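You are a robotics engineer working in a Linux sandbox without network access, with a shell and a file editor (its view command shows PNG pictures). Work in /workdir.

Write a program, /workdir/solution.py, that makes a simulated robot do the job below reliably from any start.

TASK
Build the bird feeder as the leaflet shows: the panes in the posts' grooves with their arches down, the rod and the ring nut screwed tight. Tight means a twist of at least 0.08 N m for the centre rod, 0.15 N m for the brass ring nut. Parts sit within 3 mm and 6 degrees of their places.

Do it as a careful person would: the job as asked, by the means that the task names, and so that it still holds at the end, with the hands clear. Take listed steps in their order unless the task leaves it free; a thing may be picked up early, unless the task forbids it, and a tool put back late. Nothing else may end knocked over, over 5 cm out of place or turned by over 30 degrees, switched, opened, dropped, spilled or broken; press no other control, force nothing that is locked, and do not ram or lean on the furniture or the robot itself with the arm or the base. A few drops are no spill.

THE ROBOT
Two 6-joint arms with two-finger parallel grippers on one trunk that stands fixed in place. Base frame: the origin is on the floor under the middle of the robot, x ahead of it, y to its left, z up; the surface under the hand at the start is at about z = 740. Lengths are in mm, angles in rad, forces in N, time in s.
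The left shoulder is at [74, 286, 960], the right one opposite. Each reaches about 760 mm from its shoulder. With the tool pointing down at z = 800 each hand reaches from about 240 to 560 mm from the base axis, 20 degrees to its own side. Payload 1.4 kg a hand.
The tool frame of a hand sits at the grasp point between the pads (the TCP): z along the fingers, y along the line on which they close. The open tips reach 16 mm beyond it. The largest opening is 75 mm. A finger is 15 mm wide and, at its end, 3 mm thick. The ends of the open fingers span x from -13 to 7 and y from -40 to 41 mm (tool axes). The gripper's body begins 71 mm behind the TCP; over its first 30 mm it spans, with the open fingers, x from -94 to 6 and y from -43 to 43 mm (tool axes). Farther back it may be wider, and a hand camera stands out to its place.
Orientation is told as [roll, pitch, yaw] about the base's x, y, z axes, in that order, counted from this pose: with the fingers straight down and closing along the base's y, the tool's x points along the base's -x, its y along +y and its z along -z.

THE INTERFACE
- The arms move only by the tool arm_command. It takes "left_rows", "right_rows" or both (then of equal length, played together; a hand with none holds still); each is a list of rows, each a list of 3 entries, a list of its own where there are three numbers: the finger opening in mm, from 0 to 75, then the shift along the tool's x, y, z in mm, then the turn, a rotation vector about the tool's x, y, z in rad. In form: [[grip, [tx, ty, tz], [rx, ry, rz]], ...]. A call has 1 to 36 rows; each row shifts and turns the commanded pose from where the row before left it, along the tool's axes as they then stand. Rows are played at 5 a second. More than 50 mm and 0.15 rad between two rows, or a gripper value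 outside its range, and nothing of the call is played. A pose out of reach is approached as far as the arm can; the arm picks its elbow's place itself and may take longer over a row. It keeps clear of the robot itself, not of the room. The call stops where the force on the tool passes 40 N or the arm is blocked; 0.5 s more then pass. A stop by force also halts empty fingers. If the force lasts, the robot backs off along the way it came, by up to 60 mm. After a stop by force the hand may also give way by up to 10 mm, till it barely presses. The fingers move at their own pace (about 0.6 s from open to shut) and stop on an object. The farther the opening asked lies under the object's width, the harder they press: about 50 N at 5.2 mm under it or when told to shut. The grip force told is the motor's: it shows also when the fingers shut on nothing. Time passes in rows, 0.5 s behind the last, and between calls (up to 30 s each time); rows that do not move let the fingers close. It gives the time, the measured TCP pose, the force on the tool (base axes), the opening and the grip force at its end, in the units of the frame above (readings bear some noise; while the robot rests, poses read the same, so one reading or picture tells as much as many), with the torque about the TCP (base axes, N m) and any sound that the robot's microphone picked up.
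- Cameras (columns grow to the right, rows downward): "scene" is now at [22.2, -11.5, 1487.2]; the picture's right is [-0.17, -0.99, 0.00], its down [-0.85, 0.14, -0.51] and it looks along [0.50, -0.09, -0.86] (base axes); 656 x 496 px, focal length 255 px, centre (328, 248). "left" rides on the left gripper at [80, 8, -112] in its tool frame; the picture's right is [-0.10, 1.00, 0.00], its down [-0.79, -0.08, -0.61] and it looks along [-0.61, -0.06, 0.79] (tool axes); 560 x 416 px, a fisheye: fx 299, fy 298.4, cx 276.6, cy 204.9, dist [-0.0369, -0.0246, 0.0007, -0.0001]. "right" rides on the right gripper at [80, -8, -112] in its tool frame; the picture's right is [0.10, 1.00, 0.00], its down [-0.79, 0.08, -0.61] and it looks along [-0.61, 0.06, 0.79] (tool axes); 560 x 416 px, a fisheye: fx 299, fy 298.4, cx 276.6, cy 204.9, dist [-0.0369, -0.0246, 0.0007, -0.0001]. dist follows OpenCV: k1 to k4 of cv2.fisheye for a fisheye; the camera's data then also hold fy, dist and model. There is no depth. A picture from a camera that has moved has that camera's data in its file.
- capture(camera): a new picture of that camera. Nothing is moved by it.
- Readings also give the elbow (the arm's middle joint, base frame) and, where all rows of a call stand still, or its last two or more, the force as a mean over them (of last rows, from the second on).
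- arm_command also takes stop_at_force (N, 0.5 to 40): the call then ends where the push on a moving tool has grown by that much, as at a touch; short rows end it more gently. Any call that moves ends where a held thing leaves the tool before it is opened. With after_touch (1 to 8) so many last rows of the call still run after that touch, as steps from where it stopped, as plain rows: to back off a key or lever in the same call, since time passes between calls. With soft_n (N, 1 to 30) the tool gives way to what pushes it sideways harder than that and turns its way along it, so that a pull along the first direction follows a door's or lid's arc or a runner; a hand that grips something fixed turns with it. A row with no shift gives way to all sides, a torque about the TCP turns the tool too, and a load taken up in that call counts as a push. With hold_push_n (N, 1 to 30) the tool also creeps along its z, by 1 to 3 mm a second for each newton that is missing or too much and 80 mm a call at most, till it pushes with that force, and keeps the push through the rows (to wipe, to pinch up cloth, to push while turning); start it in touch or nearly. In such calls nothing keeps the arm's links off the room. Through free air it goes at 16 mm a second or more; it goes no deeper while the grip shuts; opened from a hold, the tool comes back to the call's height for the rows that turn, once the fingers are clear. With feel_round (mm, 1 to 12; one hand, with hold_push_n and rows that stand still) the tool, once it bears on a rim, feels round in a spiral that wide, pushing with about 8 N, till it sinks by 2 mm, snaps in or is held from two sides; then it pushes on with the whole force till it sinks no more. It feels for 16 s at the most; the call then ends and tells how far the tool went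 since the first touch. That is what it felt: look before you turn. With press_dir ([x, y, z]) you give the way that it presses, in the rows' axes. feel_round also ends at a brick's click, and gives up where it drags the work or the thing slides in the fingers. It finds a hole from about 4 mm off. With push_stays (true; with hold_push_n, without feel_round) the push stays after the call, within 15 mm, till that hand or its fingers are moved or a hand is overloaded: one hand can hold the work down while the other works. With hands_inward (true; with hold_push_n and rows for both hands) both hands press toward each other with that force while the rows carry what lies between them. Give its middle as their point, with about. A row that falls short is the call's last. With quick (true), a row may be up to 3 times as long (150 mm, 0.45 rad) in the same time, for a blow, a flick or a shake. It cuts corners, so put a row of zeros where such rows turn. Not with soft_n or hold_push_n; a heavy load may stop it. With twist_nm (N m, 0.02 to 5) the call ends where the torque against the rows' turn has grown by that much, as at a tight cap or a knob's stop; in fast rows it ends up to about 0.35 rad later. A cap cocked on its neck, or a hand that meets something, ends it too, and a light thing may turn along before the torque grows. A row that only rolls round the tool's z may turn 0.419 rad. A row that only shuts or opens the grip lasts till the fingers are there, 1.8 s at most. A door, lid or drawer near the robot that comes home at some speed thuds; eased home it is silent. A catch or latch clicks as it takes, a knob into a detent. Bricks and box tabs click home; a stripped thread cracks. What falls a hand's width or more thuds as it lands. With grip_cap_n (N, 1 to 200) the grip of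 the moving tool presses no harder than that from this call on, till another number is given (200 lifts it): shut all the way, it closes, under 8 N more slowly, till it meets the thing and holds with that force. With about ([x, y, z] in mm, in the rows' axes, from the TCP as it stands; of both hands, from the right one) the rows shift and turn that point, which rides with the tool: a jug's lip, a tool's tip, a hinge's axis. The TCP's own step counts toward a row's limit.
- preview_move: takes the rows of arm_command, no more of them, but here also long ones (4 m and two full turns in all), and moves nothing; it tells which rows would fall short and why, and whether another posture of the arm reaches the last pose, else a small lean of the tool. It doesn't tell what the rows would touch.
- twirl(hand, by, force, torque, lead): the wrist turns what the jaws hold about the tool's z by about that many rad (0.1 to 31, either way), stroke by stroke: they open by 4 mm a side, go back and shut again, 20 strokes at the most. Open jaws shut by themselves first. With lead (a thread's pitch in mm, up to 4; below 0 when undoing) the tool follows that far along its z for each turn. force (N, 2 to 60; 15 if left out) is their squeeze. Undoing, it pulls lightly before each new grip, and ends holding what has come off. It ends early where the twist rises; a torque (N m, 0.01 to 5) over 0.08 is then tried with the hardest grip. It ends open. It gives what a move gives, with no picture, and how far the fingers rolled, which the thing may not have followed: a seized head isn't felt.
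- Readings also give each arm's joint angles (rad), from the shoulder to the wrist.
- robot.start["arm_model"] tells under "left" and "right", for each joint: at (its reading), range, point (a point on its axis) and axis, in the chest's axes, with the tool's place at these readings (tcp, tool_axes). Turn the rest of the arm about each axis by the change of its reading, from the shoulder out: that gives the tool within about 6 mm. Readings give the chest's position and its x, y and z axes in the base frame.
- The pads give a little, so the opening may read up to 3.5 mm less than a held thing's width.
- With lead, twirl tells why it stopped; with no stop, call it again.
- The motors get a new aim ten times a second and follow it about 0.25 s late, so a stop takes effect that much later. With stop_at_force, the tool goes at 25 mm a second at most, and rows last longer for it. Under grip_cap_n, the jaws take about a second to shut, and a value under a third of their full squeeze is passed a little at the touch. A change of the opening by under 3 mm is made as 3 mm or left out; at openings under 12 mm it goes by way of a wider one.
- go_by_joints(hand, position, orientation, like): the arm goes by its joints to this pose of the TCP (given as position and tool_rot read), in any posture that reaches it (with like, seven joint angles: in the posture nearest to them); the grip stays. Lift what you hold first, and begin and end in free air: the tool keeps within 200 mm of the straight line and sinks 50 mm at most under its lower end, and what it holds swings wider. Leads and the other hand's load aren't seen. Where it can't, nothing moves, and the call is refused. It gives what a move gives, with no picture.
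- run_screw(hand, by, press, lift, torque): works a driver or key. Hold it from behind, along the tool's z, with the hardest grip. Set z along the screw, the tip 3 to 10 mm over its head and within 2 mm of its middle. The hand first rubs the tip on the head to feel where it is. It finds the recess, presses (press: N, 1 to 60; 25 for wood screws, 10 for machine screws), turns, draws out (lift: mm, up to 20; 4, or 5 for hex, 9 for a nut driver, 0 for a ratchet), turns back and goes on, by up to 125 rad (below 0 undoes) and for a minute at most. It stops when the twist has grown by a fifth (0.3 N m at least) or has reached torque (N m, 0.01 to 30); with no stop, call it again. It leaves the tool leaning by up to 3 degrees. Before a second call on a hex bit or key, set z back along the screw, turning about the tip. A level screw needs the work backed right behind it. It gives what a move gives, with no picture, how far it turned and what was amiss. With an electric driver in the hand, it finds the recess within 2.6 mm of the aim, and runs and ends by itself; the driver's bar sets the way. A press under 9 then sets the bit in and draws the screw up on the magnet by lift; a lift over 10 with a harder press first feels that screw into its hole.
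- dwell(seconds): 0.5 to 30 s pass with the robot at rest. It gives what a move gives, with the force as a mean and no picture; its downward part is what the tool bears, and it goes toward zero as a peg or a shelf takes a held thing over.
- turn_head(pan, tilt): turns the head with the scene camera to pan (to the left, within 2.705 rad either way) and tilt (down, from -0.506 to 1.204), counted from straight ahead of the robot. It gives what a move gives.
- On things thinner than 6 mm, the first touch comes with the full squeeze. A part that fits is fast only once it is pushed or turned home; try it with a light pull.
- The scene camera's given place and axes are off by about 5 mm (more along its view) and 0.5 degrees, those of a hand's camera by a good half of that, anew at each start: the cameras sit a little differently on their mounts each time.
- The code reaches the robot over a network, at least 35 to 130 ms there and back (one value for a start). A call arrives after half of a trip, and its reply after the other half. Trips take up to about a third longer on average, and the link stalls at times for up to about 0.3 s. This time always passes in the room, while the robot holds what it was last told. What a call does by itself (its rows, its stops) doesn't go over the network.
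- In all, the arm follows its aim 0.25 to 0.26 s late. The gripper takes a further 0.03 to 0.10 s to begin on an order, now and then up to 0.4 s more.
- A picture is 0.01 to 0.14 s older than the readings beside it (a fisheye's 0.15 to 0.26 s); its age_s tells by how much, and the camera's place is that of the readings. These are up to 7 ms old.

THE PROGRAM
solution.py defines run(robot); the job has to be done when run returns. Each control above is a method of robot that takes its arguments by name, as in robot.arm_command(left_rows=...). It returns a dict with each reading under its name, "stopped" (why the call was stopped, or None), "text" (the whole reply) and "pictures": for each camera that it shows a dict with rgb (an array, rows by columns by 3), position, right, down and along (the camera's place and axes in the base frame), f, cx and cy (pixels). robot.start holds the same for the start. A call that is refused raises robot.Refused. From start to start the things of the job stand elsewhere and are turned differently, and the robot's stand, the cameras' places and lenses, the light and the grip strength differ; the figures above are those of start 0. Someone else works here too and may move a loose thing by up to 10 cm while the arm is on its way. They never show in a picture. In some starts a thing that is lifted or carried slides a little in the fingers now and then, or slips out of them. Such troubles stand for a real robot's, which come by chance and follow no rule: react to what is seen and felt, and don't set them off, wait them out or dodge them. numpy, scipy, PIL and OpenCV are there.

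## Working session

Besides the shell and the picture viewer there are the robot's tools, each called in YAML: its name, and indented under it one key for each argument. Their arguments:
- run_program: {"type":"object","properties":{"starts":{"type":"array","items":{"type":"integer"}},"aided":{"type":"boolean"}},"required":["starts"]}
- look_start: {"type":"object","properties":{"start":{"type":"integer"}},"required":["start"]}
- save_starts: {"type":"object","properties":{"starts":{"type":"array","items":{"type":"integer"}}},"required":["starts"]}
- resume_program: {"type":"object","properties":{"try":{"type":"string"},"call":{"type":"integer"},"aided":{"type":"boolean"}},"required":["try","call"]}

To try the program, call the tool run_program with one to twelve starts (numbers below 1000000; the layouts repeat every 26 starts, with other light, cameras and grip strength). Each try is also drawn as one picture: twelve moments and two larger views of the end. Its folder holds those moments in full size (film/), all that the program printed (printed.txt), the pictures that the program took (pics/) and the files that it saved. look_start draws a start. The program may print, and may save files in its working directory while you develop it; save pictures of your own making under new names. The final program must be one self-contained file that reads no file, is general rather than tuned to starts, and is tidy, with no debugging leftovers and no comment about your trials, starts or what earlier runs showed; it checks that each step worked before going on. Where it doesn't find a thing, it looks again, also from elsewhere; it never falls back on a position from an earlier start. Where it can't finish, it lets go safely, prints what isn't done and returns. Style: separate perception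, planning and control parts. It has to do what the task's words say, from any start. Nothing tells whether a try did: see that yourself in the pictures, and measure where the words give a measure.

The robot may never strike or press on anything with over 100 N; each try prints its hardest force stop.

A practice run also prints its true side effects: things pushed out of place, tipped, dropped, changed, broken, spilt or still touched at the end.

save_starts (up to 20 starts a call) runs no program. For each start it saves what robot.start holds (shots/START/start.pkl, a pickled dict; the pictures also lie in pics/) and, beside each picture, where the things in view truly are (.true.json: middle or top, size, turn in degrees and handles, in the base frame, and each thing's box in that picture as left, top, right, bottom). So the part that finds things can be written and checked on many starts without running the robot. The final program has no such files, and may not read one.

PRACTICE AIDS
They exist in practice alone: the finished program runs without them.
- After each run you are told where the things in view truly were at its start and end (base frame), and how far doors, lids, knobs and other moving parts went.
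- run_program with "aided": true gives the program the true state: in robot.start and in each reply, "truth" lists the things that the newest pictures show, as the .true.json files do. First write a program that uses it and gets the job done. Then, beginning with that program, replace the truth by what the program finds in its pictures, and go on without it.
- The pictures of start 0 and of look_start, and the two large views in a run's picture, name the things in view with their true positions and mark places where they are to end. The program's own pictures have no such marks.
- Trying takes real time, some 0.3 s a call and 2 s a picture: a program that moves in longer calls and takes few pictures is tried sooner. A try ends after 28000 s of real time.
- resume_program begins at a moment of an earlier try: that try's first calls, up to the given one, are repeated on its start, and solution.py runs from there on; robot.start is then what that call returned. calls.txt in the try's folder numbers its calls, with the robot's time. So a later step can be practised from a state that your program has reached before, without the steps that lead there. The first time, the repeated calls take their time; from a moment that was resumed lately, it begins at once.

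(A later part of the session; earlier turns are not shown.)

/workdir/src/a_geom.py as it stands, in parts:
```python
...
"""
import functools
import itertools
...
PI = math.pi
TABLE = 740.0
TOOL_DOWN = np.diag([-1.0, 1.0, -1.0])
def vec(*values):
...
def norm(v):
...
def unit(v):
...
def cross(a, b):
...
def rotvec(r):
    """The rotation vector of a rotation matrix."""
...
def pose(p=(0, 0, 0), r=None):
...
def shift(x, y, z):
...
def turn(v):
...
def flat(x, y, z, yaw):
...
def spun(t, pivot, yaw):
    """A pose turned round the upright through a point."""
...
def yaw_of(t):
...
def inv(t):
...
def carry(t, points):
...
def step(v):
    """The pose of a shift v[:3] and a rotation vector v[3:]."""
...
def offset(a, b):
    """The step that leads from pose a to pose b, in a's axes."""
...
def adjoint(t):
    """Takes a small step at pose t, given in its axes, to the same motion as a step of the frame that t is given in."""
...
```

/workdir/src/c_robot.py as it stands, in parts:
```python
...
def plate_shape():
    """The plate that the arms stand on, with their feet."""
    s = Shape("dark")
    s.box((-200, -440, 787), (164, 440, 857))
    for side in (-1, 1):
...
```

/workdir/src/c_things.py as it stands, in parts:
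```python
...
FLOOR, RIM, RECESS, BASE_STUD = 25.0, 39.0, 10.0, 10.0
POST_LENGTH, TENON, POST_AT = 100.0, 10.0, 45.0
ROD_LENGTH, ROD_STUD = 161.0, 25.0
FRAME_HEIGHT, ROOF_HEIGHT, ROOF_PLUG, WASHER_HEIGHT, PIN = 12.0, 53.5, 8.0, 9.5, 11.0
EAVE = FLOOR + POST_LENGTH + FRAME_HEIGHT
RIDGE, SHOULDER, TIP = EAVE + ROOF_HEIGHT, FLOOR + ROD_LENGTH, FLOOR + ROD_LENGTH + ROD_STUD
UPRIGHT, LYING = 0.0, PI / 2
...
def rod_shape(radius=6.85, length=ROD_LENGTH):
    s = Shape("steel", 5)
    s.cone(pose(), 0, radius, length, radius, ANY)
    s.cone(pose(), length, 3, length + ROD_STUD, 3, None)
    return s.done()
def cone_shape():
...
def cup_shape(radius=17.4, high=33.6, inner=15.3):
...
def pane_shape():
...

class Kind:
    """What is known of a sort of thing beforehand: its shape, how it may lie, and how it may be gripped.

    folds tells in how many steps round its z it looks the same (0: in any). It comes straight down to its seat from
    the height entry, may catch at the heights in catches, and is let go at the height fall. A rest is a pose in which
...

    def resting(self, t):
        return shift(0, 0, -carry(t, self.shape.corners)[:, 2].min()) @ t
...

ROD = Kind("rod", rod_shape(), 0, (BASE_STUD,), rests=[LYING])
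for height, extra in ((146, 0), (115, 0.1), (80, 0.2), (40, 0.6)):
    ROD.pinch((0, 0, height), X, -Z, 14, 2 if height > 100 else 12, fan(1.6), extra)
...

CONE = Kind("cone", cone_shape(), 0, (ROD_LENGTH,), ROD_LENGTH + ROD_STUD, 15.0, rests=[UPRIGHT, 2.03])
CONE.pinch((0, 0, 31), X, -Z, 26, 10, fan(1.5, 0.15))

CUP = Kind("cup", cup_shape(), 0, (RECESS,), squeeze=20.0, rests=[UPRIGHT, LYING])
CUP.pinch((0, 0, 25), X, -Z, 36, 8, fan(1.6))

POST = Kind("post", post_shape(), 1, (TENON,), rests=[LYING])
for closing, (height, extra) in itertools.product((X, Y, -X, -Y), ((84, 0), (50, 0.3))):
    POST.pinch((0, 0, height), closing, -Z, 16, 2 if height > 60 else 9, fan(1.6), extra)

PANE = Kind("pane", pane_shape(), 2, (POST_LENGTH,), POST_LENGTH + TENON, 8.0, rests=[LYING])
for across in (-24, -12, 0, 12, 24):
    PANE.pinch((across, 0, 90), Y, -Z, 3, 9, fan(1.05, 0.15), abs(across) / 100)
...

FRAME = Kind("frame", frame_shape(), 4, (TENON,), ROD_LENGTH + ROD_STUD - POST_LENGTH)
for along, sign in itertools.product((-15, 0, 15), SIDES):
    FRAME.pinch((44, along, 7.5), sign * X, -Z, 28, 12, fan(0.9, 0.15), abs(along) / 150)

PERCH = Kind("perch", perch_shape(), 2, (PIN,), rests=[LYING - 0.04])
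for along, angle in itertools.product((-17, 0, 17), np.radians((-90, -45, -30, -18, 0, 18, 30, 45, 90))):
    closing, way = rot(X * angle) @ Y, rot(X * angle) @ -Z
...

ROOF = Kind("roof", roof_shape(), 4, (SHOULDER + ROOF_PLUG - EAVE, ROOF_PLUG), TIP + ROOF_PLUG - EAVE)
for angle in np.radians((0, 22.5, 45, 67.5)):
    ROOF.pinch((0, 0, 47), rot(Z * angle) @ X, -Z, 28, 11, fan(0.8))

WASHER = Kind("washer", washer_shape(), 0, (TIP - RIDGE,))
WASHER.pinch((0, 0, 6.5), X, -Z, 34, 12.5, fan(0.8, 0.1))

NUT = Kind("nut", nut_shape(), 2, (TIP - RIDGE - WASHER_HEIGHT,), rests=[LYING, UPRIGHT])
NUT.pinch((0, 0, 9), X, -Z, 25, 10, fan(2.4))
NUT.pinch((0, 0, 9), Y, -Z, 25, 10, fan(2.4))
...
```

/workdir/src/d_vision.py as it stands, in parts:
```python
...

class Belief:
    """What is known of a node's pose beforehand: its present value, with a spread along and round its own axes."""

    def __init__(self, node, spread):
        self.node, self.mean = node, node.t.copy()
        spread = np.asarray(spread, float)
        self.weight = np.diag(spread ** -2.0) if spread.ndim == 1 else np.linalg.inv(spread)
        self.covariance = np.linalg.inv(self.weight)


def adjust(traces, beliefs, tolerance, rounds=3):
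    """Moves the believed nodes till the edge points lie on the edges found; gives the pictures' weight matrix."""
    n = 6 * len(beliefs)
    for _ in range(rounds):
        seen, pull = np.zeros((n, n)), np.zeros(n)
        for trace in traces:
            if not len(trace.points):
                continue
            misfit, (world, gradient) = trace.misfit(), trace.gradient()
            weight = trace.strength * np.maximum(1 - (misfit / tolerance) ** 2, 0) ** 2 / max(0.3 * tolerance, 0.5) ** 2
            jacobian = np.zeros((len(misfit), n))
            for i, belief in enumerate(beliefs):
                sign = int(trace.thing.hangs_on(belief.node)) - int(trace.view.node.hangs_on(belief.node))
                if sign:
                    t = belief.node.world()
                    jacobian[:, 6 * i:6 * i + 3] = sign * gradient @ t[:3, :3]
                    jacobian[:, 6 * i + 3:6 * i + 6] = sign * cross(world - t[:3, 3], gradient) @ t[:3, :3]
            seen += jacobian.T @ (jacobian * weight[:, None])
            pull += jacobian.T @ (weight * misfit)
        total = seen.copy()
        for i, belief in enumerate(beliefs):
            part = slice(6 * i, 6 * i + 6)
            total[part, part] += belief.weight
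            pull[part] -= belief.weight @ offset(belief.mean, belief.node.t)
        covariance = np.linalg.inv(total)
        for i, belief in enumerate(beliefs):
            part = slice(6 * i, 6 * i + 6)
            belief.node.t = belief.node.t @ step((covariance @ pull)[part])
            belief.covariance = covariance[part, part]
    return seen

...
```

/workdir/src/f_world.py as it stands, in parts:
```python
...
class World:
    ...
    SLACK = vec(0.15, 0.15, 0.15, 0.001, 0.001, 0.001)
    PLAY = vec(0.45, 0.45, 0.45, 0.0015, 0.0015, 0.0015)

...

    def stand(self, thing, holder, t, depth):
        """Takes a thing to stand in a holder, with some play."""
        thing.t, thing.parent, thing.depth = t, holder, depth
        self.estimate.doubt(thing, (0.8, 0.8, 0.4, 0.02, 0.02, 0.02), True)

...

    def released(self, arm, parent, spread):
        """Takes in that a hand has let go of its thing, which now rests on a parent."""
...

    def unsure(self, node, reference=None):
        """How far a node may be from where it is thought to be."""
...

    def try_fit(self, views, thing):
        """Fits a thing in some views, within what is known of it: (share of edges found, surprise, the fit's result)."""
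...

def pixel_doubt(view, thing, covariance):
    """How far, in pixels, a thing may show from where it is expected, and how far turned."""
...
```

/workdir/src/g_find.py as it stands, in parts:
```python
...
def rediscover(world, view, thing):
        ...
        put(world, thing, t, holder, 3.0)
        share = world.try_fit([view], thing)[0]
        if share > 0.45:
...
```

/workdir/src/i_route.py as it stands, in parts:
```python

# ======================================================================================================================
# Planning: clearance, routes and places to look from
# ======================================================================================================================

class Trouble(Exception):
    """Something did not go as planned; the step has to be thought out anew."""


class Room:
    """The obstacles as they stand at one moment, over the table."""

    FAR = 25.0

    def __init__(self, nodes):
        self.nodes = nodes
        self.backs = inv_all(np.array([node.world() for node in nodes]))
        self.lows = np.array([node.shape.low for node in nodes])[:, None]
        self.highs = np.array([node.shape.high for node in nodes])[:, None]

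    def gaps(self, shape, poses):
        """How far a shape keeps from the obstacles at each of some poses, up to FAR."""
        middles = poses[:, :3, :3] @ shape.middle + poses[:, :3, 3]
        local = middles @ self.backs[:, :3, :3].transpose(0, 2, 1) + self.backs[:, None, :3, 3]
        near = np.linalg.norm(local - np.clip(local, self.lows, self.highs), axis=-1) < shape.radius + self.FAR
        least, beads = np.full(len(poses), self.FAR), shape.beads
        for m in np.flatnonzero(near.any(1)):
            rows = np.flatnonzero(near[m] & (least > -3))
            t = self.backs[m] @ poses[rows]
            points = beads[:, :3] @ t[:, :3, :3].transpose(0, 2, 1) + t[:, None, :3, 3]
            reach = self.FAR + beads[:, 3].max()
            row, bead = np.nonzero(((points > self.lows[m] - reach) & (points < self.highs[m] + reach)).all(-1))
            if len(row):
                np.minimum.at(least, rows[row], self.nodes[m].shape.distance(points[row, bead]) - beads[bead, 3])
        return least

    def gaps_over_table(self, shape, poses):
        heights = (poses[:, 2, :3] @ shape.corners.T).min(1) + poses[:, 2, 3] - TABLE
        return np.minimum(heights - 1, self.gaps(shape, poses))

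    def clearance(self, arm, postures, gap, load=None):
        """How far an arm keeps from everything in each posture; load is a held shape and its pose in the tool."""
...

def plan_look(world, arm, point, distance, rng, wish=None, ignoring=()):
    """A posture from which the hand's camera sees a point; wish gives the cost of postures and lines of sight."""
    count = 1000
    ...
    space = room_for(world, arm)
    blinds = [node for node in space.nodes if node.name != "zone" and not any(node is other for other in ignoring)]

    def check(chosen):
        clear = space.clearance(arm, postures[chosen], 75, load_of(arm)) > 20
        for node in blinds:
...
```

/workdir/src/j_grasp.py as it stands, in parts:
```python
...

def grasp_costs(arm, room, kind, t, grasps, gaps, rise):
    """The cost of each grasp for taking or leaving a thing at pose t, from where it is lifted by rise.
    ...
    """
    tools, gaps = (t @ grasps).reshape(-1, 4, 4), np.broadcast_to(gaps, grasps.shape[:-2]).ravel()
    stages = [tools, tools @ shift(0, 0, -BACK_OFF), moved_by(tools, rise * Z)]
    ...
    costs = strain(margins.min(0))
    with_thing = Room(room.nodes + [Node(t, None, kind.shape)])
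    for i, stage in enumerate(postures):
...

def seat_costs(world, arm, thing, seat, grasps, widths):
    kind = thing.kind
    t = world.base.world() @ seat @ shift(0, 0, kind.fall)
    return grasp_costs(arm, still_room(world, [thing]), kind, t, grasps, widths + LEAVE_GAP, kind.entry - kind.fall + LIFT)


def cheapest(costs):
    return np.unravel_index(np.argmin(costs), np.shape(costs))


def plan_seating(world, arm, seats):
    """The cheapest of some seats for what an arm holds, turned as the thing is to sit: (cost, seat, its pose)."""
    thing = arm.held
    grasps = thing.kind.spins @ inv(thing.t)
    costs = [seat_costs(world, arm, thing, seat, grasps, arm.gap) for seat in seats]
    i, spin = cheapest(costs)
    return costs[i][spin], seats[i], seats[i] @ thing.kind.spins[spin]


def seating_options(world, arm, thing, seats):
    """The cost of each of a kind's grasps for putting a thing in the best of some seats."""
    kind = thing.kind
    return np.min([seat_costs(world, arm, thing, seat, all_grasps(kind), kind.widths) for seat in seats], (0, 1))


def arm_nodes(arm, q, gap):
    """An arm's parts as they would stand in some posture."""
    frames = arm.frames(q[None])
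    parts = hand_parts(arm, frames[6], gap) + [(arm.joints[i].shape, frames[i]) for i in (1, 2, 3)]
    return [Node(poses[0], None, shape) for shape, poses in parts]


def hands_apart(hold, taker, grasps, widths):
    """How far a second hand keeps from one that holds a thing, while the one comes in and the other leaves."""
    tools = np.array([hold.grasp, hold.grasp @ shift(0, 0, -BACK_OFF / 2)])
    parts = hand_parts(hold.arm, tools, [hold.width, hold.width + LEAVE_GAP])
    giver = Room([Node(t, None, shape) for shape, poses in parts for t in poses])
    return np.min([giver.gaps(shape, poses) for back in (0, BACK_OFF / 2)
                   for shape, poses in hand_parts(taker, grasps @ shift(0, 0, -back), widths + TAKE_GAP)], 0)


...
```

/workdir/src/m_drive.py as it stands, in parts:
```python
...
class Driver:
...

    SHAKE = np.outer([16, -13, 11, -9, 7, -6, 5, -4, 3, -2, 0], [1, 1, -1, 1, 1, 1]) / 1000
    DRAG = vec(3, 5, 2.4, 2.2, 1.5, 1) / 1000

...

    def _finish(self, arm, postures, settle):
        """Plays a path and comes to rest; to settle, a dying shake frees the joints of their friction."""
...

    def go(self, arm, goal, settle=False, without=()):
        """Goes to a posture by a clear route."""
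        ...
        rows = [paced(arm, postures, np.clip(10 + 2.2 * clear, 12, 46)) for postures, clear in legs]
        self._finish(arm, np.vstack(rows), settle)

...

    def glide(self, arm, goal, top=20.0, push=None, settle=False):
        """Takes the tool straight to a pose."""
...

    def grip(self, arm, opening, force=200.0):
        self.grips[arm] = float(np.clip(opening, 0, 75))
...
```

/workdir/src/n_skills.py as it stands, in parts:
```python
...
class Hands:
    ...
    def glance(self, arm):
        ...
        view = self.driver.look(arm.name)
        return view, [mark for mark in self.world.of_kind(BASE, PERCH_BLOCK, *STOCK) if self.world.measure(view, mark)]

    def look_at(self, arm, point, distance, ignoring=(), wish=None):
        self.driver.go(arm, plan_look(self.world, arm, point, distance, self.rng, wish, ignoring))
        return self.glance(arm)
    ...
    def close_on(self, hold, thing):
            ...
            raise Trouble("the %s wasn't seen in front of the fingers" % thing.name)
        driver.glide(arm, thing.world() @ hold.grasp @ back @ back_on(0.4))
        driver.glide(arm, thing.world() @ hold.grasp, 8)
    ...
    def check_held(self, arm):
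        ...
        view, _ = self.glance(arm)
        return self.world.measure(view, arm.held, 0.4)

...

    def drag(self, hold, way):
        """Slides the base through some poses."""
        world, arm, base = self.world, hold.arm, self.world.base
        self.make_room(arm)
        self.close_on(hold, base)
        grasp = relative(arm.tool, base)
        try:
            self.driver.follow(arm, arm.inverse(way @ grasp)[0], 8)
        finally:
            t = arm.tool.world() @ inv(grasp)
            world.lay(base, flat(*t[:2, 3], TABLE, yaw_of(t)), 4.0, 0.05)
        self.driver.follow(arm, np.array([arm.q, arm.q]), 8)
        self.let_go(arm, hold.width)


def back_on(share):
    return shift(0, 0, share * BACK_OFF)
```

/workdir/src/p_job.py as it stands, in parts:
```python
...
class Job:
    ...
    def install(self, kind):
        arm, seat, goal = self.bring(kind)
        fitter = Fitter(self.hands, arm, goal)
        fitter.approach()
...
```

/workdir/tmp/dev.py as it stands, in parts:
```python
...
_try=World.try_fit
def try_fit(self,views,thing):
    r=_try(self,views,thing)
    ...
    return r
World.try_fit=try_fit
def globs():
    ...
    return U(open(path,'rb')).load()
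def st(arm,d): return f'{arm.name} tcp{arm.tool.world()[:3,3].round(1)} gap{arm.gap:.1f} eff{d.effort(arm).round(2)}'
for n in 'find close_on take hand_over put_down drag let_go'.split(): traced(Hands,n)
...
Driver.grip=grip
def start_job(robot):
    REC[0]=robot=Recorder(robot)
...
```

View /workdir/tmp/o.png

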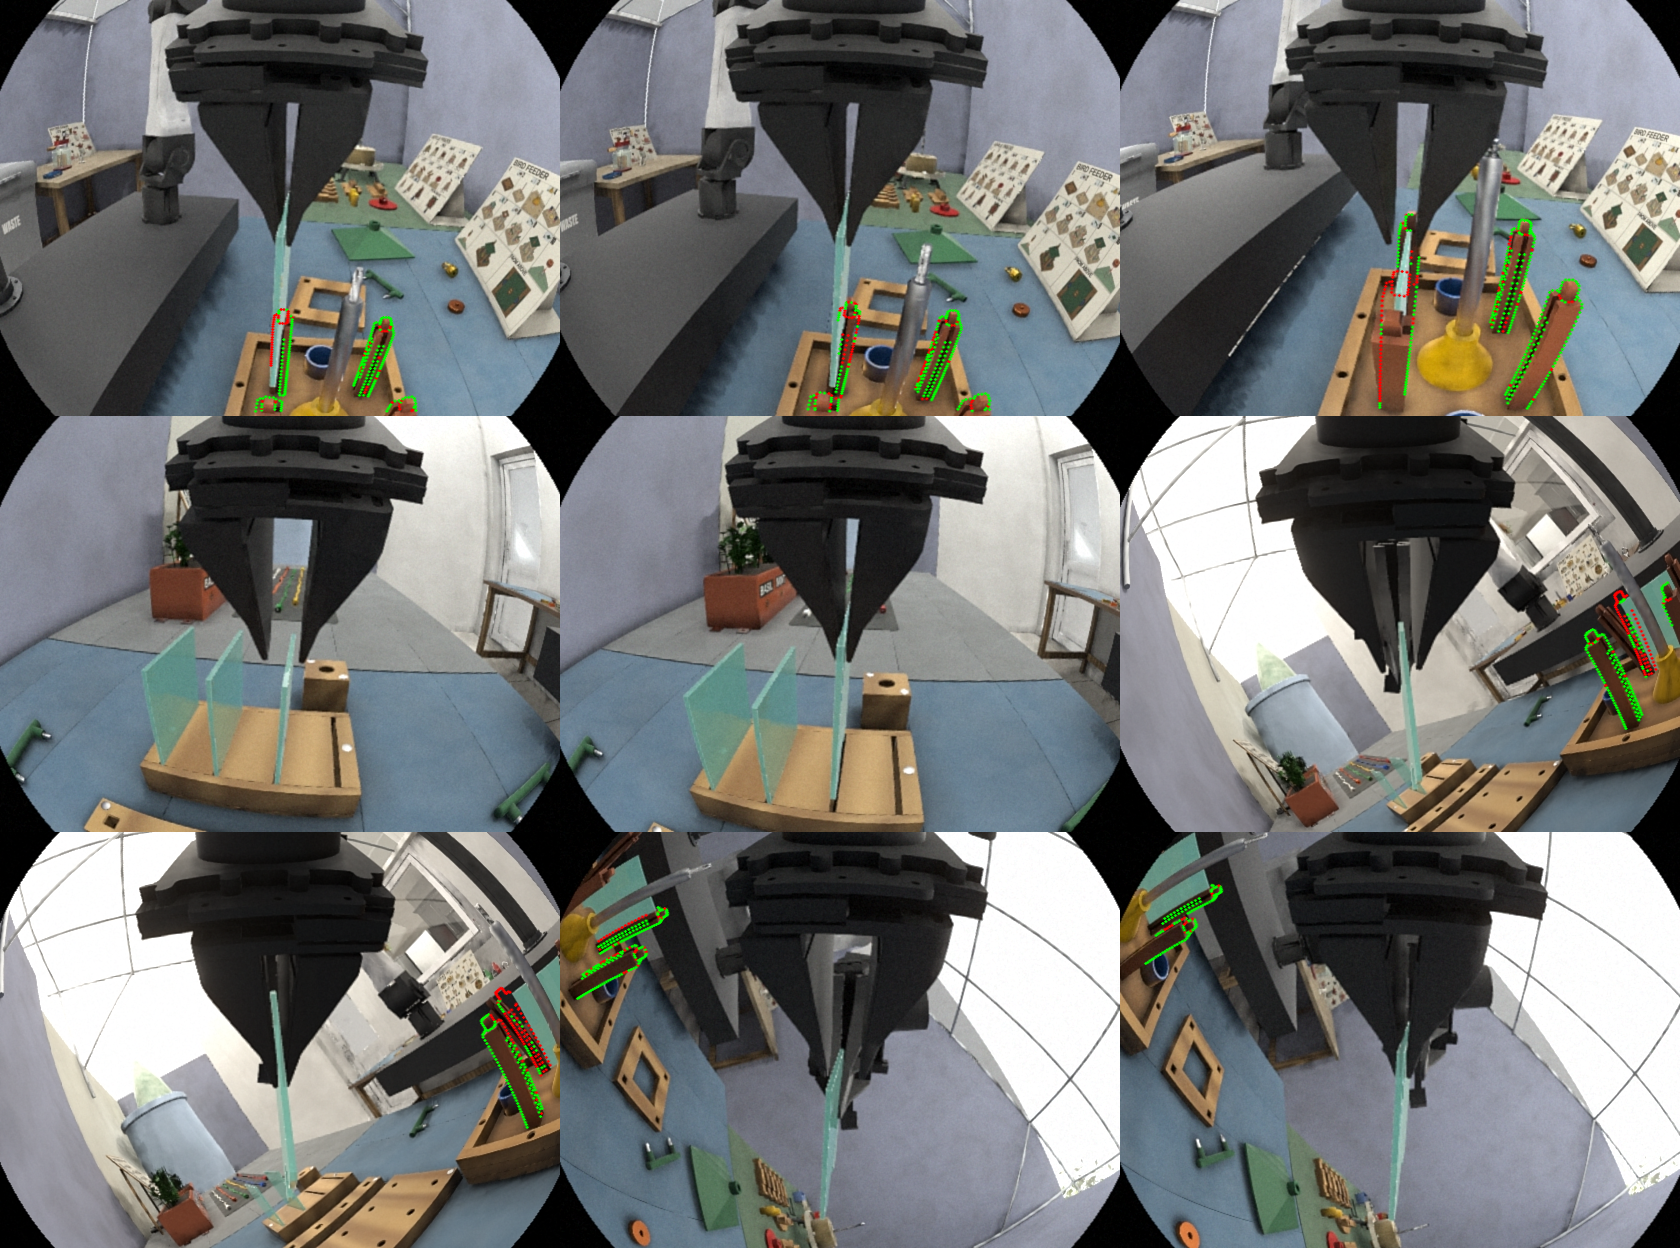

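```bash
cd /workdir; python3 - <<'E'
import re
def sub(p,old,new,cnt=1):
    s=open(p).read(); assert old in s,(p,old[:60]); open(p,'w').write(s.replace(old,new,cnt))
def between_(p,a,b,new):
    s=open(p).read(); i=s.index(a); j=s.index(b,i) if b else len(s); open(p,'w').write(s[:i]+new+s[j:])
open('tmp/ed.py','w').write('''def sub(p,old,new,cnt=1):
    p='/workdir/'+p; s=open(p).read(); assert old in s,(p,old[:60]); open(p,'w').write(s.replace(old,new,cnt))
def cut(p,a,b,new):
    p='/workdir/'+p; s=open(p).read(); i=s.index(a); j=s.index(b,i) if b else len(s); open(p,'w').write(s[:i]+new+s[j:])
''')
# things
p='src/c_things.py'
between_(p,'    folds tells in how many','    def resting','''    folds tells in how many steps round its z it looks the same (0: in any). A rest is a pose in which it stays on the
    table, and the turn after which that looks the same; the first is the usual one.
    """

    def __init__(self, name, shape, folds, squeeze=200.0, rests=(UPRIGHT,)):
        self.name, self.shape, self.folds, self.squeeze = name, shape, folds, squeeze
        self.spins = self.seat_spins = spins(folds or 24)
        self.rests = [(self.resting(turn(X * tip)), 2 * PI if tip else folds and 2 * PI / folds) for tip in rests]
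        self.grasps, self.widths, self.costs = np.zeros((0, 4, 4)), np.zeros(0), np.zeros(0)
        self.thread = None

    def fits(self, catches, play, span=0.0, mate=None, entry=0.0, fall=0.0):
        """How it goes in: straight down from the height entry, onto things of the kind mate, till the height fall.

        It may catch at the heights in catches, unless its points at span from its axis are within play (x, y).
        """
        self.catches, self.play, self.span, self.mate = catches, vec(*play), span, mate
        self.entry, self.fall = max(entry, *catches), fall

    def screws(self, lead_in, grasp, width, twist):
        """Its thread takes hold once it has gone on by lead_in; it is turned with that grasp to that twist."""
        self.thread, self.seat_spins = (grasp, width, twist), spins(24)
        self.fall = self.entry - lead_in

''')
sub(p,'class Kind:','''def spins(count):
    return np.array([turn(Z * a) for a in np.linspace(0, 2 * PI, count, endpoint=False)])


def from_above(height):
    return pose(Z * height, TOOL_DOWN) @ shift(2, 0, 0)


class Kind:''')
sub(p,'ROD = Kind("rod", rod_shape(), 0, (BASE_STUD,), rests=[LYING])\n','''ROD = Kind("rod", rod_shape(), 0, rests=[LYING])
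ROD.fits([BASE_STUD], (0.6, 0.6))
ROD.screws(5.0, from_above(148), 14, 0.08)
''')
sub(p,'CONE = Kind("cone", cone_shape(), 0, (ROD_LENGTH,), ROD_LENGTH + ROD_STUD, 15.0, rests=[UPRIGHT, 2.03])\n','''CONE = Kind("cone", cone_shape(), 0, rests=[UPRIGHT, 2.03])
CONE.fits([ROD_LENGTH], (1.0, 1.0), mate=ROD, entry=ROD_LENGTH + ROD_STUD, fall=15.0)
''')
sub(p,'CUP = Kind("cup", cup_shape(), 0, (RECESS,), squeeze=20.0, rests=[UPRIGHT, LYING])\n','''CUP = Kind("cup", cup_shape(), 0, squeeze=20.0, rests=[UPRIGHT, LYING])
CUP.fits([RECESS], (0.8, 0.8))
''')
sub(p,'POST = Kind("post", post_shape(), 1, (TENON,), rests=[LYING])\n','''POST = Kind("post", post_shape(), 1, rests=[LYING])
POST.fits([TENON], (0.8, 0.8), 6)
''')
sub(p,'PANE = Kind("pane", pane_shape(), 2, (POST_LENGTH,), POST_LENGTH + TENON, 8.0, rests=[LYING])\n','''PANE = Kind("pane", pane_shape(), 2, rests=[LYING])
PANE.fits([POST_LENGTH], (0.9, 0.5), 39, POST, POST_LENGTH + TENON, 14.0)
''')
sub(p,'FRAME = Kind("frame", frame_shape(), 4, (TENON,), ROD_LENGTH + ROD_STUD - POST_LENGTH)\n','''FRAME = Kind("frame", frame_shape(), 4)
FRAME.fits([TENON], (0.9, 0.9), 45, POST, TIP - FLOOR - POST_LENGTH)
''')
sub(p,'PERCH = Kind("perch", perch_shape(), 2, (PIN,), rests=[LYING - 0.04])\n','''PERCH = Kind("perch", perch_shape(), 2, rests=[LYING - 0.04])
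PERCH.fits([PIN], (0.6, 0.7), 35)
''')
sub(p,'ROOF = Kind("roof", roof_shape(), 4, (SHOULDER + ROOF_PLUG - EAVE, ROOF_PLUG), TIP + ROOF_PLUG - EAVE)\n','''ROOF = Kind("roof", roof_shape(), 4)
ROOF.fits([SHOULDER + ROOF_PLUG - EAVE, ROOF_PLUG], (1.0, 1.0), 30, ROD, TIP + ROOF_PLUG - EAVE)
''')
sub(p,'WASHER = Kind("washer", washer_shape(), 0, (TIP - RIDGE,))\n','''WASHER = Kind("washer", washer_shape(), 0)
WASHER.fits([TIP - RIDGE], (0.5, 0.5), mate=ROD)
''')
sub(p,'NUT = Kind("nut", nut_shape(), 2, (TIP - RIDGE - WASHER_HEIGHT,), rests=[LYING, UPRIGHT])\n','''NUT = Kind("nut", nut_shape(), 2, rests=[LYING, UPRIGHT])
NUT.fits([TIP - RIDGE - WASHER_HEIGHT], (0.5, 0.5), mate=ROD)
NUT.screws(5.0, from_above(20), 25, 0.15)
''')
sub(p,'''    s.cone(pose(), 0, radius, length, radius, ANY)
    s.cone(pose(), length, 3, length + ROD_STUD, 3, None)''','''    s.cone(pose(), 0, radius, length, radius, ANY, (False, True))
    s.cone(pose(), length, 2.8, length + ROD_STUD, 2.8, ANY, (False, True))''')
sub('src/c_robot.py','(164, 440, 857)','(172, 440, 860)')

# world
p='src/f_world.py'
sub(p,'PLAY = vec(0.45, 0.45, 0.45, 0.0015, 0.0015, 0.0015)','''PLAY = vec(0.6, 0.6, 0.6, 0.0025, 0.0025, 0.0025)
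    SLIP = vec(6, 0.5, 6, 0.08, 0.2, 0.08)''')
sub(p,'(0.8, 0.8, 0.4, 0.02, 0.02, 0.02), True)','(0.7, 0.7, 0.4, lean, lean, 0.03), True)')
sub(p,'def stand(self, thing, holder, t, depth):','def stand(self, thing, holder, t, depth, lean=0.02):')
between_(p,'    def released(','    def unsure','')
between_(p,'    def try_fit(','def pixel_doubt','''    def try_fit(self, view, thing, extra=0.0):
        """Fits a thing in a view, within what is known of it and an extra covariance: gives a Sighting."""
        others = self.blinds()
        before = self.estimate.spread(thing, view.node) + np.diag(self.SLACK ** 2) + extra
        belief = Belief(thing, before)
        reach, twist = pixel_doubt(view, thing, before)
        if reach > 4:
            turns = np.linspace(-twist, twist, 2 * int(twist / 0.03) + 1) if twist > 0.03 else (0.0,)
            slide_into_place(view, thing, belief, others, min(round(reach), 36), turns)
        trace = fit(view, thing, belief, others, (7, 5, 3, 2) if reach > 8 else (4, 3, 2))
        count, share, change = len(trace.points), trace.share(), offset(belief.mean, thing.t)
        thing.t = belief.mean
        return Sighting(count, share * count / (count + 6), change @ belief.weight @ change,
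                        (thing, view.node, before, change, belief.covariance))

    def measure(self, view, thing, least=0.5, wider=None, axes=None):
        """Improves the estimate by a thing's edges in a view; tells whether the thing was seen.

        With wider, a spread along and round its axes or those of a pose in its frame, it may have moved unnoticed.
        """
        seen = self.try_fit(view, thing)
        if wider is not None and seen.count > 20 and (seen.share < 0.7 or seen.surprise > 20):
            root = (np.eye(6) if axes is None else adjoint(axes)) * wider
            moved = self.try_fit(view, thing, root @ root.T)
            if moved.share > max(least, seen.share + (-0.05 if seen.surprise > 20 else 0.15)) and moved.surprise < 30:
                self.estimate.doubt(thing, wider, axes=axes)
                seen = moved
        if seen.share < least or seen.surprise > 40:
            return False
        self.estimate.learn(*seen.result)
        return True

    def measure_held(self, view, thing):
        return self.measure(view, thing, 0.4, self.SLIP, inv(thing.t))


Sighting = collections.namedtuple("Sighting", "count share surprise result")


''')
sub('src/a_geom.py','import functools','import collections\nimport functools')
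sub('src/g_find.py','world.try_fit([view], thing)[0]','world.try_fit(view, thing).share')

# vision: one view, one thing
p='src/d_vision.py'
between_(p,'class Belief:',None,'''class Belief:
    """What is known of a thing's pose beforehand: its present value, and the covariance in its own axes."""

    def __init__(self, thing, covariance):
        self.mean, self.covariance, self.weight = thing.t.copy(), covariance, np.linalg.inv(covariance)


def adjust(trace, belief, tolerance, rounds):
    """Moves a thing till its edge points lie on the edges found."""
    thing = trace.thing
    for _ in range(rounds if len(trace.points) else 0):
        misfit, (world, gradient), t = trace.misfit(), trace.gradient(), thing.world()
        weight = trace.strength * np.maximum(1 - (misfit / tolerance) ** 2, 0) ** 2 / max(0.3 * tolerance, 0.5) ** 2
        jacobian = np.c_[gradient @ t[:3, :3], cross(world - t[:3, 3], gradient) @ t[:3, :3]]
        belief.covariance = np.linalg.inv(jacobian.T @ (jacobian * weight[:, None]) + belief.weight)
        pull = jacobian.T @ (weight * misfit) - belief.weight @ offset(belief.mean, thing.t)
        thing.t = thing.t @ step(belief.covariance @ pull)


def fit(view, thing, belief, others, reaches):
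    """Fits a thing to a view, searching ever nearer; gives the last trace."""
    for reach in reaches:
        trace = Trace(view, thing, others)
        trace.search(reach)
        adjust(trace, belief, 1.2 * reach, 2)
        adjust(trace, belief, max(0.6 * reach, 1.3), 2)
    return trace


def slide_into_place(view, thing, belief, others, reach, turns):
    """A first, coarse fit: the thing is moved by the slide and turn in the picture that lay it best on edges."""
    trace = Trace(view, thing, others)
    if len(trace.points) < 8:
        return
    swing = (trace.pixels - trace.pixels.mean(0))[:, ::-1] * (-1, 1)
    lever = (swing * trace.normal).sum(1)
    wide = int(1.42 * reach + np.abs(lever).max() * max(turns) + 2)
    score = cv2.blur(cv2.dilate(trace.responses(wide)[2].astype(np.float32), np.ones((1, 3), np.uint8)), (5, 1))
    slides = np.array(list(itertools.product(np.arange(-reach, reach + 0.1, max(1.0, reach / 14)), repeat=2)))
    rows = np.arange(0, len(lever), len(lever) // 300 + 1)
    totals = [score[rows, np.rint(2 * (slides @ trace.normal[rows].T + angle * lever[rows] + wide)).astype(int)].mean(1)
              for angle in turns] * (1 - 0.1 * (slides ** 2).sum(1) / reach ** 2)
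    i, j = np.unravel_index(totals.argmax(), totals.shape)
    trace.found, trace.strength[:] = trace.pixels + slides[j] + turns[i] * swing, 100.0
    adjust(trace, belief, 4.0 * reach + 20, 3)
''')

# planning
p='src/i_route.py'
sub(p,'wish=None, ignoring=()):','wish=None, ignoring=(), also=()):')
sub(p,'''    """A posture from which the hand's camera sees a point; wish gives the cost of postures and lines of sight."""''','''    """A posture from which the hand's camera sees a point, ignoring some things that may hide it.

    wish gives the cost of postures and lines of sight; also lists further nodes to keep clear of.
    """''')
sub(p,'''any(node is other for other in ignoring)]

    def check''','''any(node is other for other in ignoring)]
    space = Room(space.nodes + list(also))

    def check''')
p='src/j_grasp.py'
between_(p,'def seat_costs(','def arm_nodes','''def seat_costs(world, arm, thing, seat, grasps, widths):
    """The cost of each of some grasps for putting a thing into a seat, in each of the spins that it may have there."""
    kind = thing.kind
    t = world.base.world() @ seat @ shift(0, 0, kind.fall)
    costs = grasp_costs(arm, still_room(world, [thing]), kind, t, kind.seat_spins[:, None] @ grasps,
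                        widths + LEAVE_GAP, kind.entry - kind.fall + LIFT, False)
    if kind.thread:
        onward = np.maximum.accumulate([np.roll(costs, i, 0) for i in range(9)])
        costs = onward[2] + 0.25 * np.isinf(onward).sum(0)
    return costs


def cheapest(costs):
    return np.unravel_index(np.argmin(costs), np.shape(costs))


def plan_seating(world, arm, seats):
    """The cheapest of some seats for what an arm holds: (cost, seat, the thing's pose in it)."""
    thing = arm.held
    costs = [seat_costs(world, arm, thing, seat, inv(thing.t)[None], arm.gap)[:, 0] for seat in seats]
    i, spin = cheapest(costs)
    return costs[i][spin], seats[i], seats[i] @ thing.kind.seat_spins[spin]


def seating_options(world, arm, thing, seats):
    """The cost of each of a kind's grasps for putting a thing in the best of some seats."""
    kind = thing.kind
    return np.min([seat_costs(world, arm, thing, seat, kind.grasps, kind.widths) for seat in seats], (0, 1))


def plan_stroke(world, arm, thing, tool, gap, most=3.5):
    """The postures that turn a tool clockwise round an upright thing, as far as it goes."""
    angles = np.arange(0, most, 0.08)
    postures, margins = arm.inverse([spun(tool, thing.world()[:3, 3], -angle) for angle in angles])
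    clear = room_for(world, arm, [thing]).clearance(arm, postures, gap)
    bad = (margins < 0.02) | (clear < min(1, clear[0] - 1)) | np.r_[False, np.abs(np.diff(postures, axis=0)).max(1) > 0.3]
    return postures[:max(bad.argmax(), 1)] if bad.any() else postures


def plan_screwing(world, thing):
    """The hold on a thing that stands on its thread from which the longest strokes can be made."""
    (grasp, width, _), choices = thing.kind.thread, []
    for arm, spin in itertools.product(world.arms, spins(24)):
        postures = plan_stroke(world, arm, thing, thing.world() @ spin @ grasp, width + TAKE_GAP)
        choices.append((-len(postures) + 3 * strain(arm.room(postures)).max(), Hold(arm, spin @ grasp, width)))
    if min(choices, key=first)[0] > -8:
        raise Trouble("no way to turn the " + thing.name)
    return min(choices, key=first)[1]


''')
between_(p,'def grasp_costs(','    tools, gaps =','''def grasp_costs(arm, room, kind, t, grasps, gaps, rise, past_it=True):
    """The cost of each grasp for taking or leaving a thing at pose t, from where it is lifted by rise.

    The hand has to come in along its z with the given gap, clear of all else and, with past_it, of the thing.
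    """
''')
sub(p,'with_thing = Room(room.nodes + [Node(t, None, kind.shape)])','with_thing = Room(room.nodes + [Node(t, None, kind.shape)]) if past_it else room')

# driver
p='src/m_drive.py'
between_(p,'    def _finish(','    def go(','''    def _finish(self, arm, postures):
        """Plays a path through free air and comes to rest; what the arm then lags beyond its friction is an offset."""
        self.play(arm, np.vstack([postures, postures[-1], postures[-1]]))
        self.aims[arm] = arm.q + np.clip(self.aims[arm] - arm.q, -1.3 * self.DRAG, 1.3 * self.DRAG)

''')
sub(p,'''    SHAKE = np.outer([16, -13, 11, -9, 7, -6, 5, -4, 3, -2, 0], [1, 1, -1, 1, 1, 1]) / 1000
''','')
sub(p,'def go(self, arm, goal, settle=False, without=()):','def go(self, arm, goal, without=()):')
sub(p,'self._finish(arm, np.vstack(rows), settle)','self._finish(arm, np.vstack(rows))')
between_(p,'    def glide(','    def grip(','''    def glide(self, arm, goal, top=20.0, push=None):
        """Takes the tool straight to a pose."""
        self.follow(arm, straight(arm, arm.tool.world(), goal), top, push)

    def sink(self, arm, tools, wind_up=0.0):
        """Goes through tool poses, one to a row, with each joint led the way it turns as the tool sinks.

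        wind_up, one for each row, first sets the joints back, so that all come to the end from that side.
        """
        postures, margins = arm.inverse(tools)
        if margins.min() < -0.01:
            raise Trouble("out of the %s arm's reach" % arm.name)
        sense = np.where(np.linalg.solve(arm.jacobian(postures[-1]), np.r_[-Z, 0, 0, 0]) < -1e-4, -1, 1)
        rows = postures + sense * (self.DRAG - np.reshape(wind_up, (-1, 1)) * (self.DRAG + 0.008))
        self.play(arm, np.vstack([rows, rows[-1]]))

''')
p='src/n_skills.py'
sub(p,'''        return view, [mark for mark in self.world.of_kind(BASE, PERCH_BLOCK, *STOCK) if self.world.measure(view, mark)]''',
'''        return view, [mark for mark in self.world.of_kind(BASE, PERCH_BLOCK, *STOCK)
                      if self.world.measure(view, mark, wider=(4, 4, 0.5, 0, 0, 0.03) if mark.kind is BASE else None)]''')
sub(p,'''ignoring=(), wish=None):
        self.driver.go(arm, plan_look(self.world, arm, point, distance, self.rng, wish, ignoring))''','''ignoring=(), wish=None, also=()):
        self.driver.go(arm, plan_look(self.world, arm, point, distance, self.rng, wish, ignoring, also))''')
sub(p,'return self.world.measure(view, arm.held, 0.4)','return self.world.measure_held(view, arm.held)')
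sub(p,'thing.world() @ hold.grasp @ back @ back_on(0.4))','thing.world() @ hold.grasp @ shift(0, 0, -0.6 * BACK_OFF))')
between_(p,'    def drag(',None,'''    def drag(self, hold, way):
        """Slides the base through some poses; the soft arm is led on by as much as it lags."""
        world, driver, arm, base = self.world, self.driver, hold.arm, self.world.base
        self.make_room(arm)
        self.close_on(hold, base)
        grasp = relative(arm.tool, base)
        postures = arm.inverse(way @ grasp)[0]
        try:
            driver.follow(arm, postures, 8)
            for _ in range(5):
                lag = offset(arm.tool.world() @ inv(grasp), way[-1])
                aim = driver.aims[arm] + 0.8 * (postures[-1] - arm.q)
                if (norm(lag[:2]) < 3 and abs(lag[5]) < 0.02) or arm.room(aim) < 0 or np.abs(aim - arm.q).max() > 0.3:
                    break
                driver.play(arm, np.linspace(driver.aims[arm], aim, 5)[1:])
        finally:
            t = arm.tool.world() @ inv(grasp)
            world.lay(base, flat(*t[:2, 3], TABLE, yaw_of(t)), 4.0, 0.05)
        driver.play(arm, np.linspace(driver.aims[arm], arm.q, 4)[1:])
        self.let_go(arm, hold.width)
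''')
open('src/o_fit.py','w').write('''

# ======================================================================================================================
# Control: fitting and screwing
# ======================================================================================================================

class Fitter:
    """Puts the thing that an arm holds into a seat, while the other hand's camera watches from the side.

    goal is the thing's pose in the seat, in the base's frame.
    """

    HOVER = 2.5
    RISES, WIND_UPS = (5, 12, 18, 18, 13, 8, 4, 1.5, 0), (0, 0, 1, 0.5, 0, 0, 0, 0, 0)
    TRIES = [(0, 0), (0, 0), (0, 1), (0, -1), (1, 0), (-1, 0), (0, 0), (1, 1), (-1, -1), (1, -1), (-1, 1), (0, 2), (0, -2)]
    TOPPLE = vec(0.8, 0.8, 0.5, 0.08, 0.08, 0.05)

    def __init__(self, hands, arm, seat, goal):
        self.hands, self.world, self.driver = hands, hands.world, hands.driver
        self.arm, self.witness, self.thing, self.kind = arm, hands.world.other(arm), arm.held, arm.held.kind
        self.seat, self.goal, self.bias = seat, goal, np.zeros(6)
        self.mates = [mate for mate in self.world.of_kind(self.kind.mate)
                      if mate.seat is not None and norm((mate.seat - goal)[:2, 3]) < 70]

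    def place(self, height):
        """Where the thing should be at some height over its seat, given how its mates stand."""
        t = self.goal @ shift(0, 0, height)
        if not self.mates:
            return t
        drawn = np.array([mate.seat[:3, 3] - t[:3, 3] for mate in self.mates]) * (1, 1, 0)
        moves = np.array([(mate.t - mate.seat) @ (0, 0, min(t[2, 3] - FLOOR, mate.shape.high[2]), 1)
                          for mate in self.mates])[:, :3] * (1, 1, 0)
        return moved_by(spun(t, t[:3, 3], cross(drawn, moves)[:, 2].sum() / ((drawn ** 2).sum() + 1)), moves.mean(0))

    def tool(self, height):
        return self.world.base.world() @ self.place(height) @ step(self.bias) @ inv(self.thing.t)

    def height(self):
        return relative(self.thing, self.world.base)[2, 3] - self.goal[2, 3]

    def error(self, height):
        return offset(self.place(height), relative(self.thing, self.world.base))

    def miss(self, height, aside):
        """How far the thing is off its line, in units of its play."""
        error = self.error(height)
        across = np.abs(error[:2] - aside) + (0, self.kind.span * abs(error[5]))
        return max((across / self.kind.play).max(), abs(error[2]) / 1.5)

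    def take_in(self, view):
        if self.arm.held:
            self.world.measure_held(view, self.thing)
        for mate in self.mates:
            self.world.measure(view, mate, 0.5, self.TOPPLE if mate.kind is POST else None)

    def sight(self):
        for arm in (self.arm, self.witness):
            self.take_in(self.hands.glance(arm)[0])

    def post_witness(self):
        """Sets the other hand's camera where it sees best what the hand's own sees worst."""
        world, arm = self.world, self.arm
        point = carry(world.base.world() @ self.goal, Z * (self.kind.catches[0] + self.kind.shape.low[2]))
        own = unit((point - arm.camera.world()[:3, 3]) * (1, 1, 0) - 100 * arm.tool.world()[:3, 0] * (1, 1, 0))
        low = self.tool(self.kind.fall)
        lowered = [node for tool in (low, low @ shift(0, 0, -BACK_OFF)) for node in
                   arm_nodes(arm, arm.inverse(tool)[0], 60)]

        def wish(postures, sight):
            return travel(postures, self.witness.q) / 3000 + 1.5 * (sight @ own) ** 2 + 1.5 * np.abs(sight[:, 2] + 0.35)

        ignoring = [self.thing, world.base] + self.mates
        self.take_in(self.hands.look_at(self.witness, point, 170 + 0.5 * self.thing.shape.radius, ignoring, wish, lowered)[0])

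    def approach(self):
        self.hands.make_room(self.arm)
        self.driver.go(self.arm, posture_for(self.arm, self.tool(self.kind.entry + LIFT)))
        self.take_in(self.hands.glance(self.arm)[0])
        self.world.estimate.doubt(self.thing, 0.2 * World.SLIP, axes=inv(self.thing.t))
        self.post_witness()

    def align(self, height, aside):
        """Comes down to a height again and again, till the readings and then the pictures show the thing on its line."""
        for count in range(9):
            self.driver.sink(self.arm, [self.tool(height + rise) for rise in self.RISES], self.WIND_UPS)
            if self.miss(height, aside) < 1 + 0.1 * count:
                self.sight()
                if self.miss(height, aside) < 1.1 + 0.1 * count:
                    return
            error = self.error(height) - np.r_[aside, 0, 0, 0, 0]
            self.bias = np.clip(self.bias - (0.9 if count == 0 else 0.6) * error, *np.outer((-1, 1), (6, 6, 6, .03, .03, .03)))

    def probe(self, catch):
        """Goes on down in short steps; tells whether the thing got past a height at which it may catch."""
        for depth in (1.5, 4.0) if self.kind.thread else (1.5, 4.0, 6.5):
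            self.driver.sink(self.arm, [self.tool(catch - depth)])
            if self.height() > catch - depth + 2.6:
                return False
        return True

    def get_past(self, catch):
        for aside in self.TRIES:
            self.align(catch + self.HOVER, 1.3 * self.kind.play * aside)
            if self.probe(catch):
                return
            self.world.estimate.doubt(self.thing, 0.05 * World.SLIP, axes=inv(self.thing.t))
            for mate in self.mates:
                self.world.estimate.doubt(mate, self.TOPPLE * (0.5, 0.5, 0, 0.05, 0.05, 0.3))
        raise Trouble("the %s doesn't go in" % self.thing.name)

    def descend(self, height):
        """Goes down the line to a height, minding how far the thing is off it."""
        while self.height() > height + 1:
            before = self.height()
            goal = max(height, before - 30)
            self.driver.sink(self.arm, [self.tool(h) for h in np.linspace(before, goal, int((before - goal) / 6) + 2)[1:]])
            if self.height() > goal + 4:
                raise Trouble("the %s sticks on its way down" % self.thing.name)
            if self.kind is PANE:
                self.sight()
            self.bias[:2] -= np.clip(0.6 * self.error(goal)[:2], -1, 1)
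            if goal == height:
                return

    def lower(self):
        kind = self.kind
        self.descend(kind.catches[0] + self.HOVER + self.RISES[0] + 10)
        self.get_past(kind.catches[0])
        for catch in kind.catches[1:]:
            self.descend(catch + self.HOVER)
            if not self.probe(catch):
                self.get_past(catch)
        self.descend(kind.fall)
        if not kind.fall:
            self.driver.sink(self.arm, [self.tool(-2.5)])

    def leave(self):
        """Lets go and sees whether the thing has come to sit in its seat."""
        world, thing = self.world, self.thing
        self.arm.held = None
        world.stand(thing, world.base, self.goal, self.kind.entry, 0.008)
        self.hands.let_go(self.arm, self.arm.gap + 1)
        for node in self.mates + [world.base]:
            world.estimate.doubt(node, (0.4, 0.4, 0, 0, 0, 0.003))
        seen = False
        for arm in (self.witness, self.arm):
            view = self.hands.glance(arm)[0]
            seen |= world.measure(view, thing, 0.4, (3, 3, 5, 0.08, 0.08, 0.08))
            self.take_in(view)
        thing.seat = self.goal if self.kind is POST else self.seat
        return seen


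class Screwer:
    """Screws a thing tight that a fitter has set on its thread; the fingers' squeeze limits the twist."""

    SQUEEZE, PUSH = 30.0, vec(0, 0, -4)

    def __init__(self, fitter):
        self.hands, self.world, self.driver = fitter.hands, fitter.world, fitter.driver
        self.fitter, self.thing = fitter, fitter.thing

    def start(self):
        """Makes a first stroke with the hold that brought the thing, and lets go."""
        arm, thing, world = self.fitter.arm, self.thing, self.world
        self.hands.make_room(arm)
        t = self.fitter.place(self.fitter.height())
        postures = plan_stroke(world, arm, thing, world.base.world() @ t @ inv(thing.t), arm.gap + LEAVE_GAP)
        self.driver.follow(arm, postures, 30, self.PUSH)
        self.driver.follow(arm, postures[[-1, -1]], 30)
        t = flat(0, 0, relative(thing, world.base)[2, 3], yaw_of(relative(thing, world.base)))
        arm.held = None
        world.stand(thing, world.base, t, thing.kind.entry, 0.004)
        self.hands.let_go(arm, arm.gap + 1)

    def stroke(self, hold, postures):
        """Turns the thing once and goes back; gives the twist that the wrist is relieved of as the fingers open."""
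        arm, driver = hold.arm, self.driver
        driver.grip(arm, 0, self.SQUEEZE)
        if abs(arm.gap - hold.width) > 4:
            raise Trouble("the fingers shut to %.0f mm on the %s" % (arm.gap, self.thing.name))
        driver.follow(arm, postures, 49)
        wound = arm.tool.world()
        driver.grip(arm, hold.width + TAKE_GAP)
        twist = -rotvec(arm.tool.world()[:3, :3] @ wound[:3, :3].T)[2] * Arm.STIFFNESS[5]
        driver.follow(arm, postures[::-1], 49)
        return twist

    def tighten(self):
        world, thing = self.world, self.thing
        hold = plan_screwing(world, thing)
        arm, tight = hold.arm, 0
        self.hands.make_room(arm)
        self.driver.grips[arm] = hold.width + TAKE_GAP
        self.driver.go(arm, posture_for(arm, thing.world() @ hold.grasp @ shift(0, 0, -BACK_OFF)))
        self.hands.glance(arm)
        self.driver.glide(arm, thing.world() @ hold.grasp, 10)
        for _ in range(40):
            postures = plan_stroke(world, arm, thing, thing.world() @ hold.grasp, hold.width + TAKE_GAP)
            tight = tight + 1 if self.stroke(hold, postures) > thing.kind.thread[2] else 0
            thing.t[2, 3] = max(thing.t[2, 3] - 0.5, self.fitter.seat[2, 3])
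            self.hands.glance(arm)
            if tight == 3:
                break
        self.hands.let_go(arm, hold.width, TAKE_GAP)
        if tight < 3:
            raise Trouble("the %s doesn't get tight" % thing.name)
        world.stand(thing, world.base, self.fitter.seat, thing.kind.entry, 0.002)
        thing.seat = self.fitter.seat
''')
p='src/p_job.py'
between_(p,'        fitter = Fitter(',None,'''        fitter = Fitter(self.hands, arm, seat, goal)
        fitter.approach()
        fitter.lower()
        if kind.thread:
            screwer = Screwer(fitter)
            screwer.start()
            screwer.tighten()
        else:
            fitter.leave()
''')
sub('src/o_fit.py','thing.seat = self.goal if self.kind is POST else self.seat','thing.seat = self.seat')

p='tmp/dev.py'
between_(p,'def try_fit(self,views','World.try_fit=','''def try_fit(self,view,thing,extra=0.):
    r=_try(self,view,thing,extra)
    if REC[0].n:
        old=thing.t; d=r.result[3]; thing.t=old@step(d); tr=Trace(view,thing,self.blinds()); tr.search(2)
        if r.count>(40 if thing.kind.shape.colour=='wood' else 0):
            log(f' fit{"+" if np.ndim(extra) else ""} {thing.name} {"S" if view.node is self.head_camera else "L" if view.node is self.left.camera else "R"} n{r.count} sh{r.share:.2f} su{r.surprise:.0f} d{d[:3].round(1)}{(d[3:]*1000).round()}')
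        if CUR:
            for u,o in zip(tr.pixels,(np.abs(tr.misfit())<1)&(tr.strength>0)): cv2.circle(CUR[0][0],tuple(np.rint(((u+.5)*1.5-.5)*16).astype(int)),12,((0,255,0) if r.share>.45 else (0,255,255)) if o else (0,0,255),-1,cv2.LINE_AA,4)
        thing.t=old
    return r
''')
between_(p,'def st(arm,d)','def start_job','''def st(arm,d): return f'{arm.name} tcp{arm.tool.world()[:3,3].round(1)} gap{arm.gap:.1f}'
def err(s): h=s.height(); e=s.error(h); return f'h {h:.1f} err{e[:2].round(2)}{(e[3:]*1000).round()} bias{s.bias[:3].round(1)}'
for n in 'find close_on take hand_over put_down drag let_go'.split(): traced(Hands,n)
for n in 'approach align probe descend leave sight'.split(): traced(Fitter,n,lambda s,r,*a: log(' ->',short(r),err(s)))
for n in 'start tighten'.split(): traced(Screwer,n)
_stroke=Screwer.stroke
def stroke(self,hold,postures):
    r=_stroke(self,hold,postures); log('stroke',len(postures),'twist',round(r,3),'base yaw',round(yaw_of(self.world.base.t),3)); return r
Screwer.stroke=stroke
for n in 'place_base bring install'.split(): traced(Job,n)
_glide=Driver.glide
def glide(self,arm,goal,*a,**k):
    _glide(self,arm,goal,*a,**k); t=arm.tool.world(); log(' glide off',(t[:3,3]-goal[:3,3]).round(1),(rotvec(t[:3,:3]@goal[:3,:3].T)*1000).round())
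Driver.glide=glide
_grip=Driver.grip
def grip(self,arm,*a,**k):
    M=self.reply and self.reply[arm.name+'_moment']; _grip(self,arm,*a,**k); log(' grip',short(a),st(arm,self),'F',self.reply[arm.name+'_grip_force'],'M',M and M[2],self.reply[arm.name+'_moment'][2])
Driver.grip=grip
''')
E
cat > tmp/x3.py <<'E'
def script(job,resumed):
    W=job.world
    for t in W.of_kind(POST): W.stand(t,W.base,t.seat,10,.008)
    W.plate.shape=plate_shape()
    for kind in (PANE,PANE,PANE,PANE,FRAME):
        job.install(kind); save(job,kind.name)
E
echo "014_start0 433" > tmp/resume.txt; python3 build.py tmp/rec.py tmp/dev.py tmp/x3.py
cat > tmp/lg.sh <<'E'
#!/bin/bash
# lg.sh RUN FROM TO [extra exclude]
awk -v a=$2 -v b=$3 '$1+0>=a && $1+0<=b || $1+0==0' /workdir/runs/$1/dev.txt | grep -v "fit \(post rack\|pane rack\|perch block\|rod block\)\|glide off" | grep -v "${4:-XXXX}" | sed -E 's/^ *([0-9]+) +[0-9.]+ +/\1 /; s/ +/ /g; s/\[ /[/g; s/\.( |\])/\1/g' | cut -c1-130
E
chmod +x tmp/lg.sh
```

```text
(no output)
```

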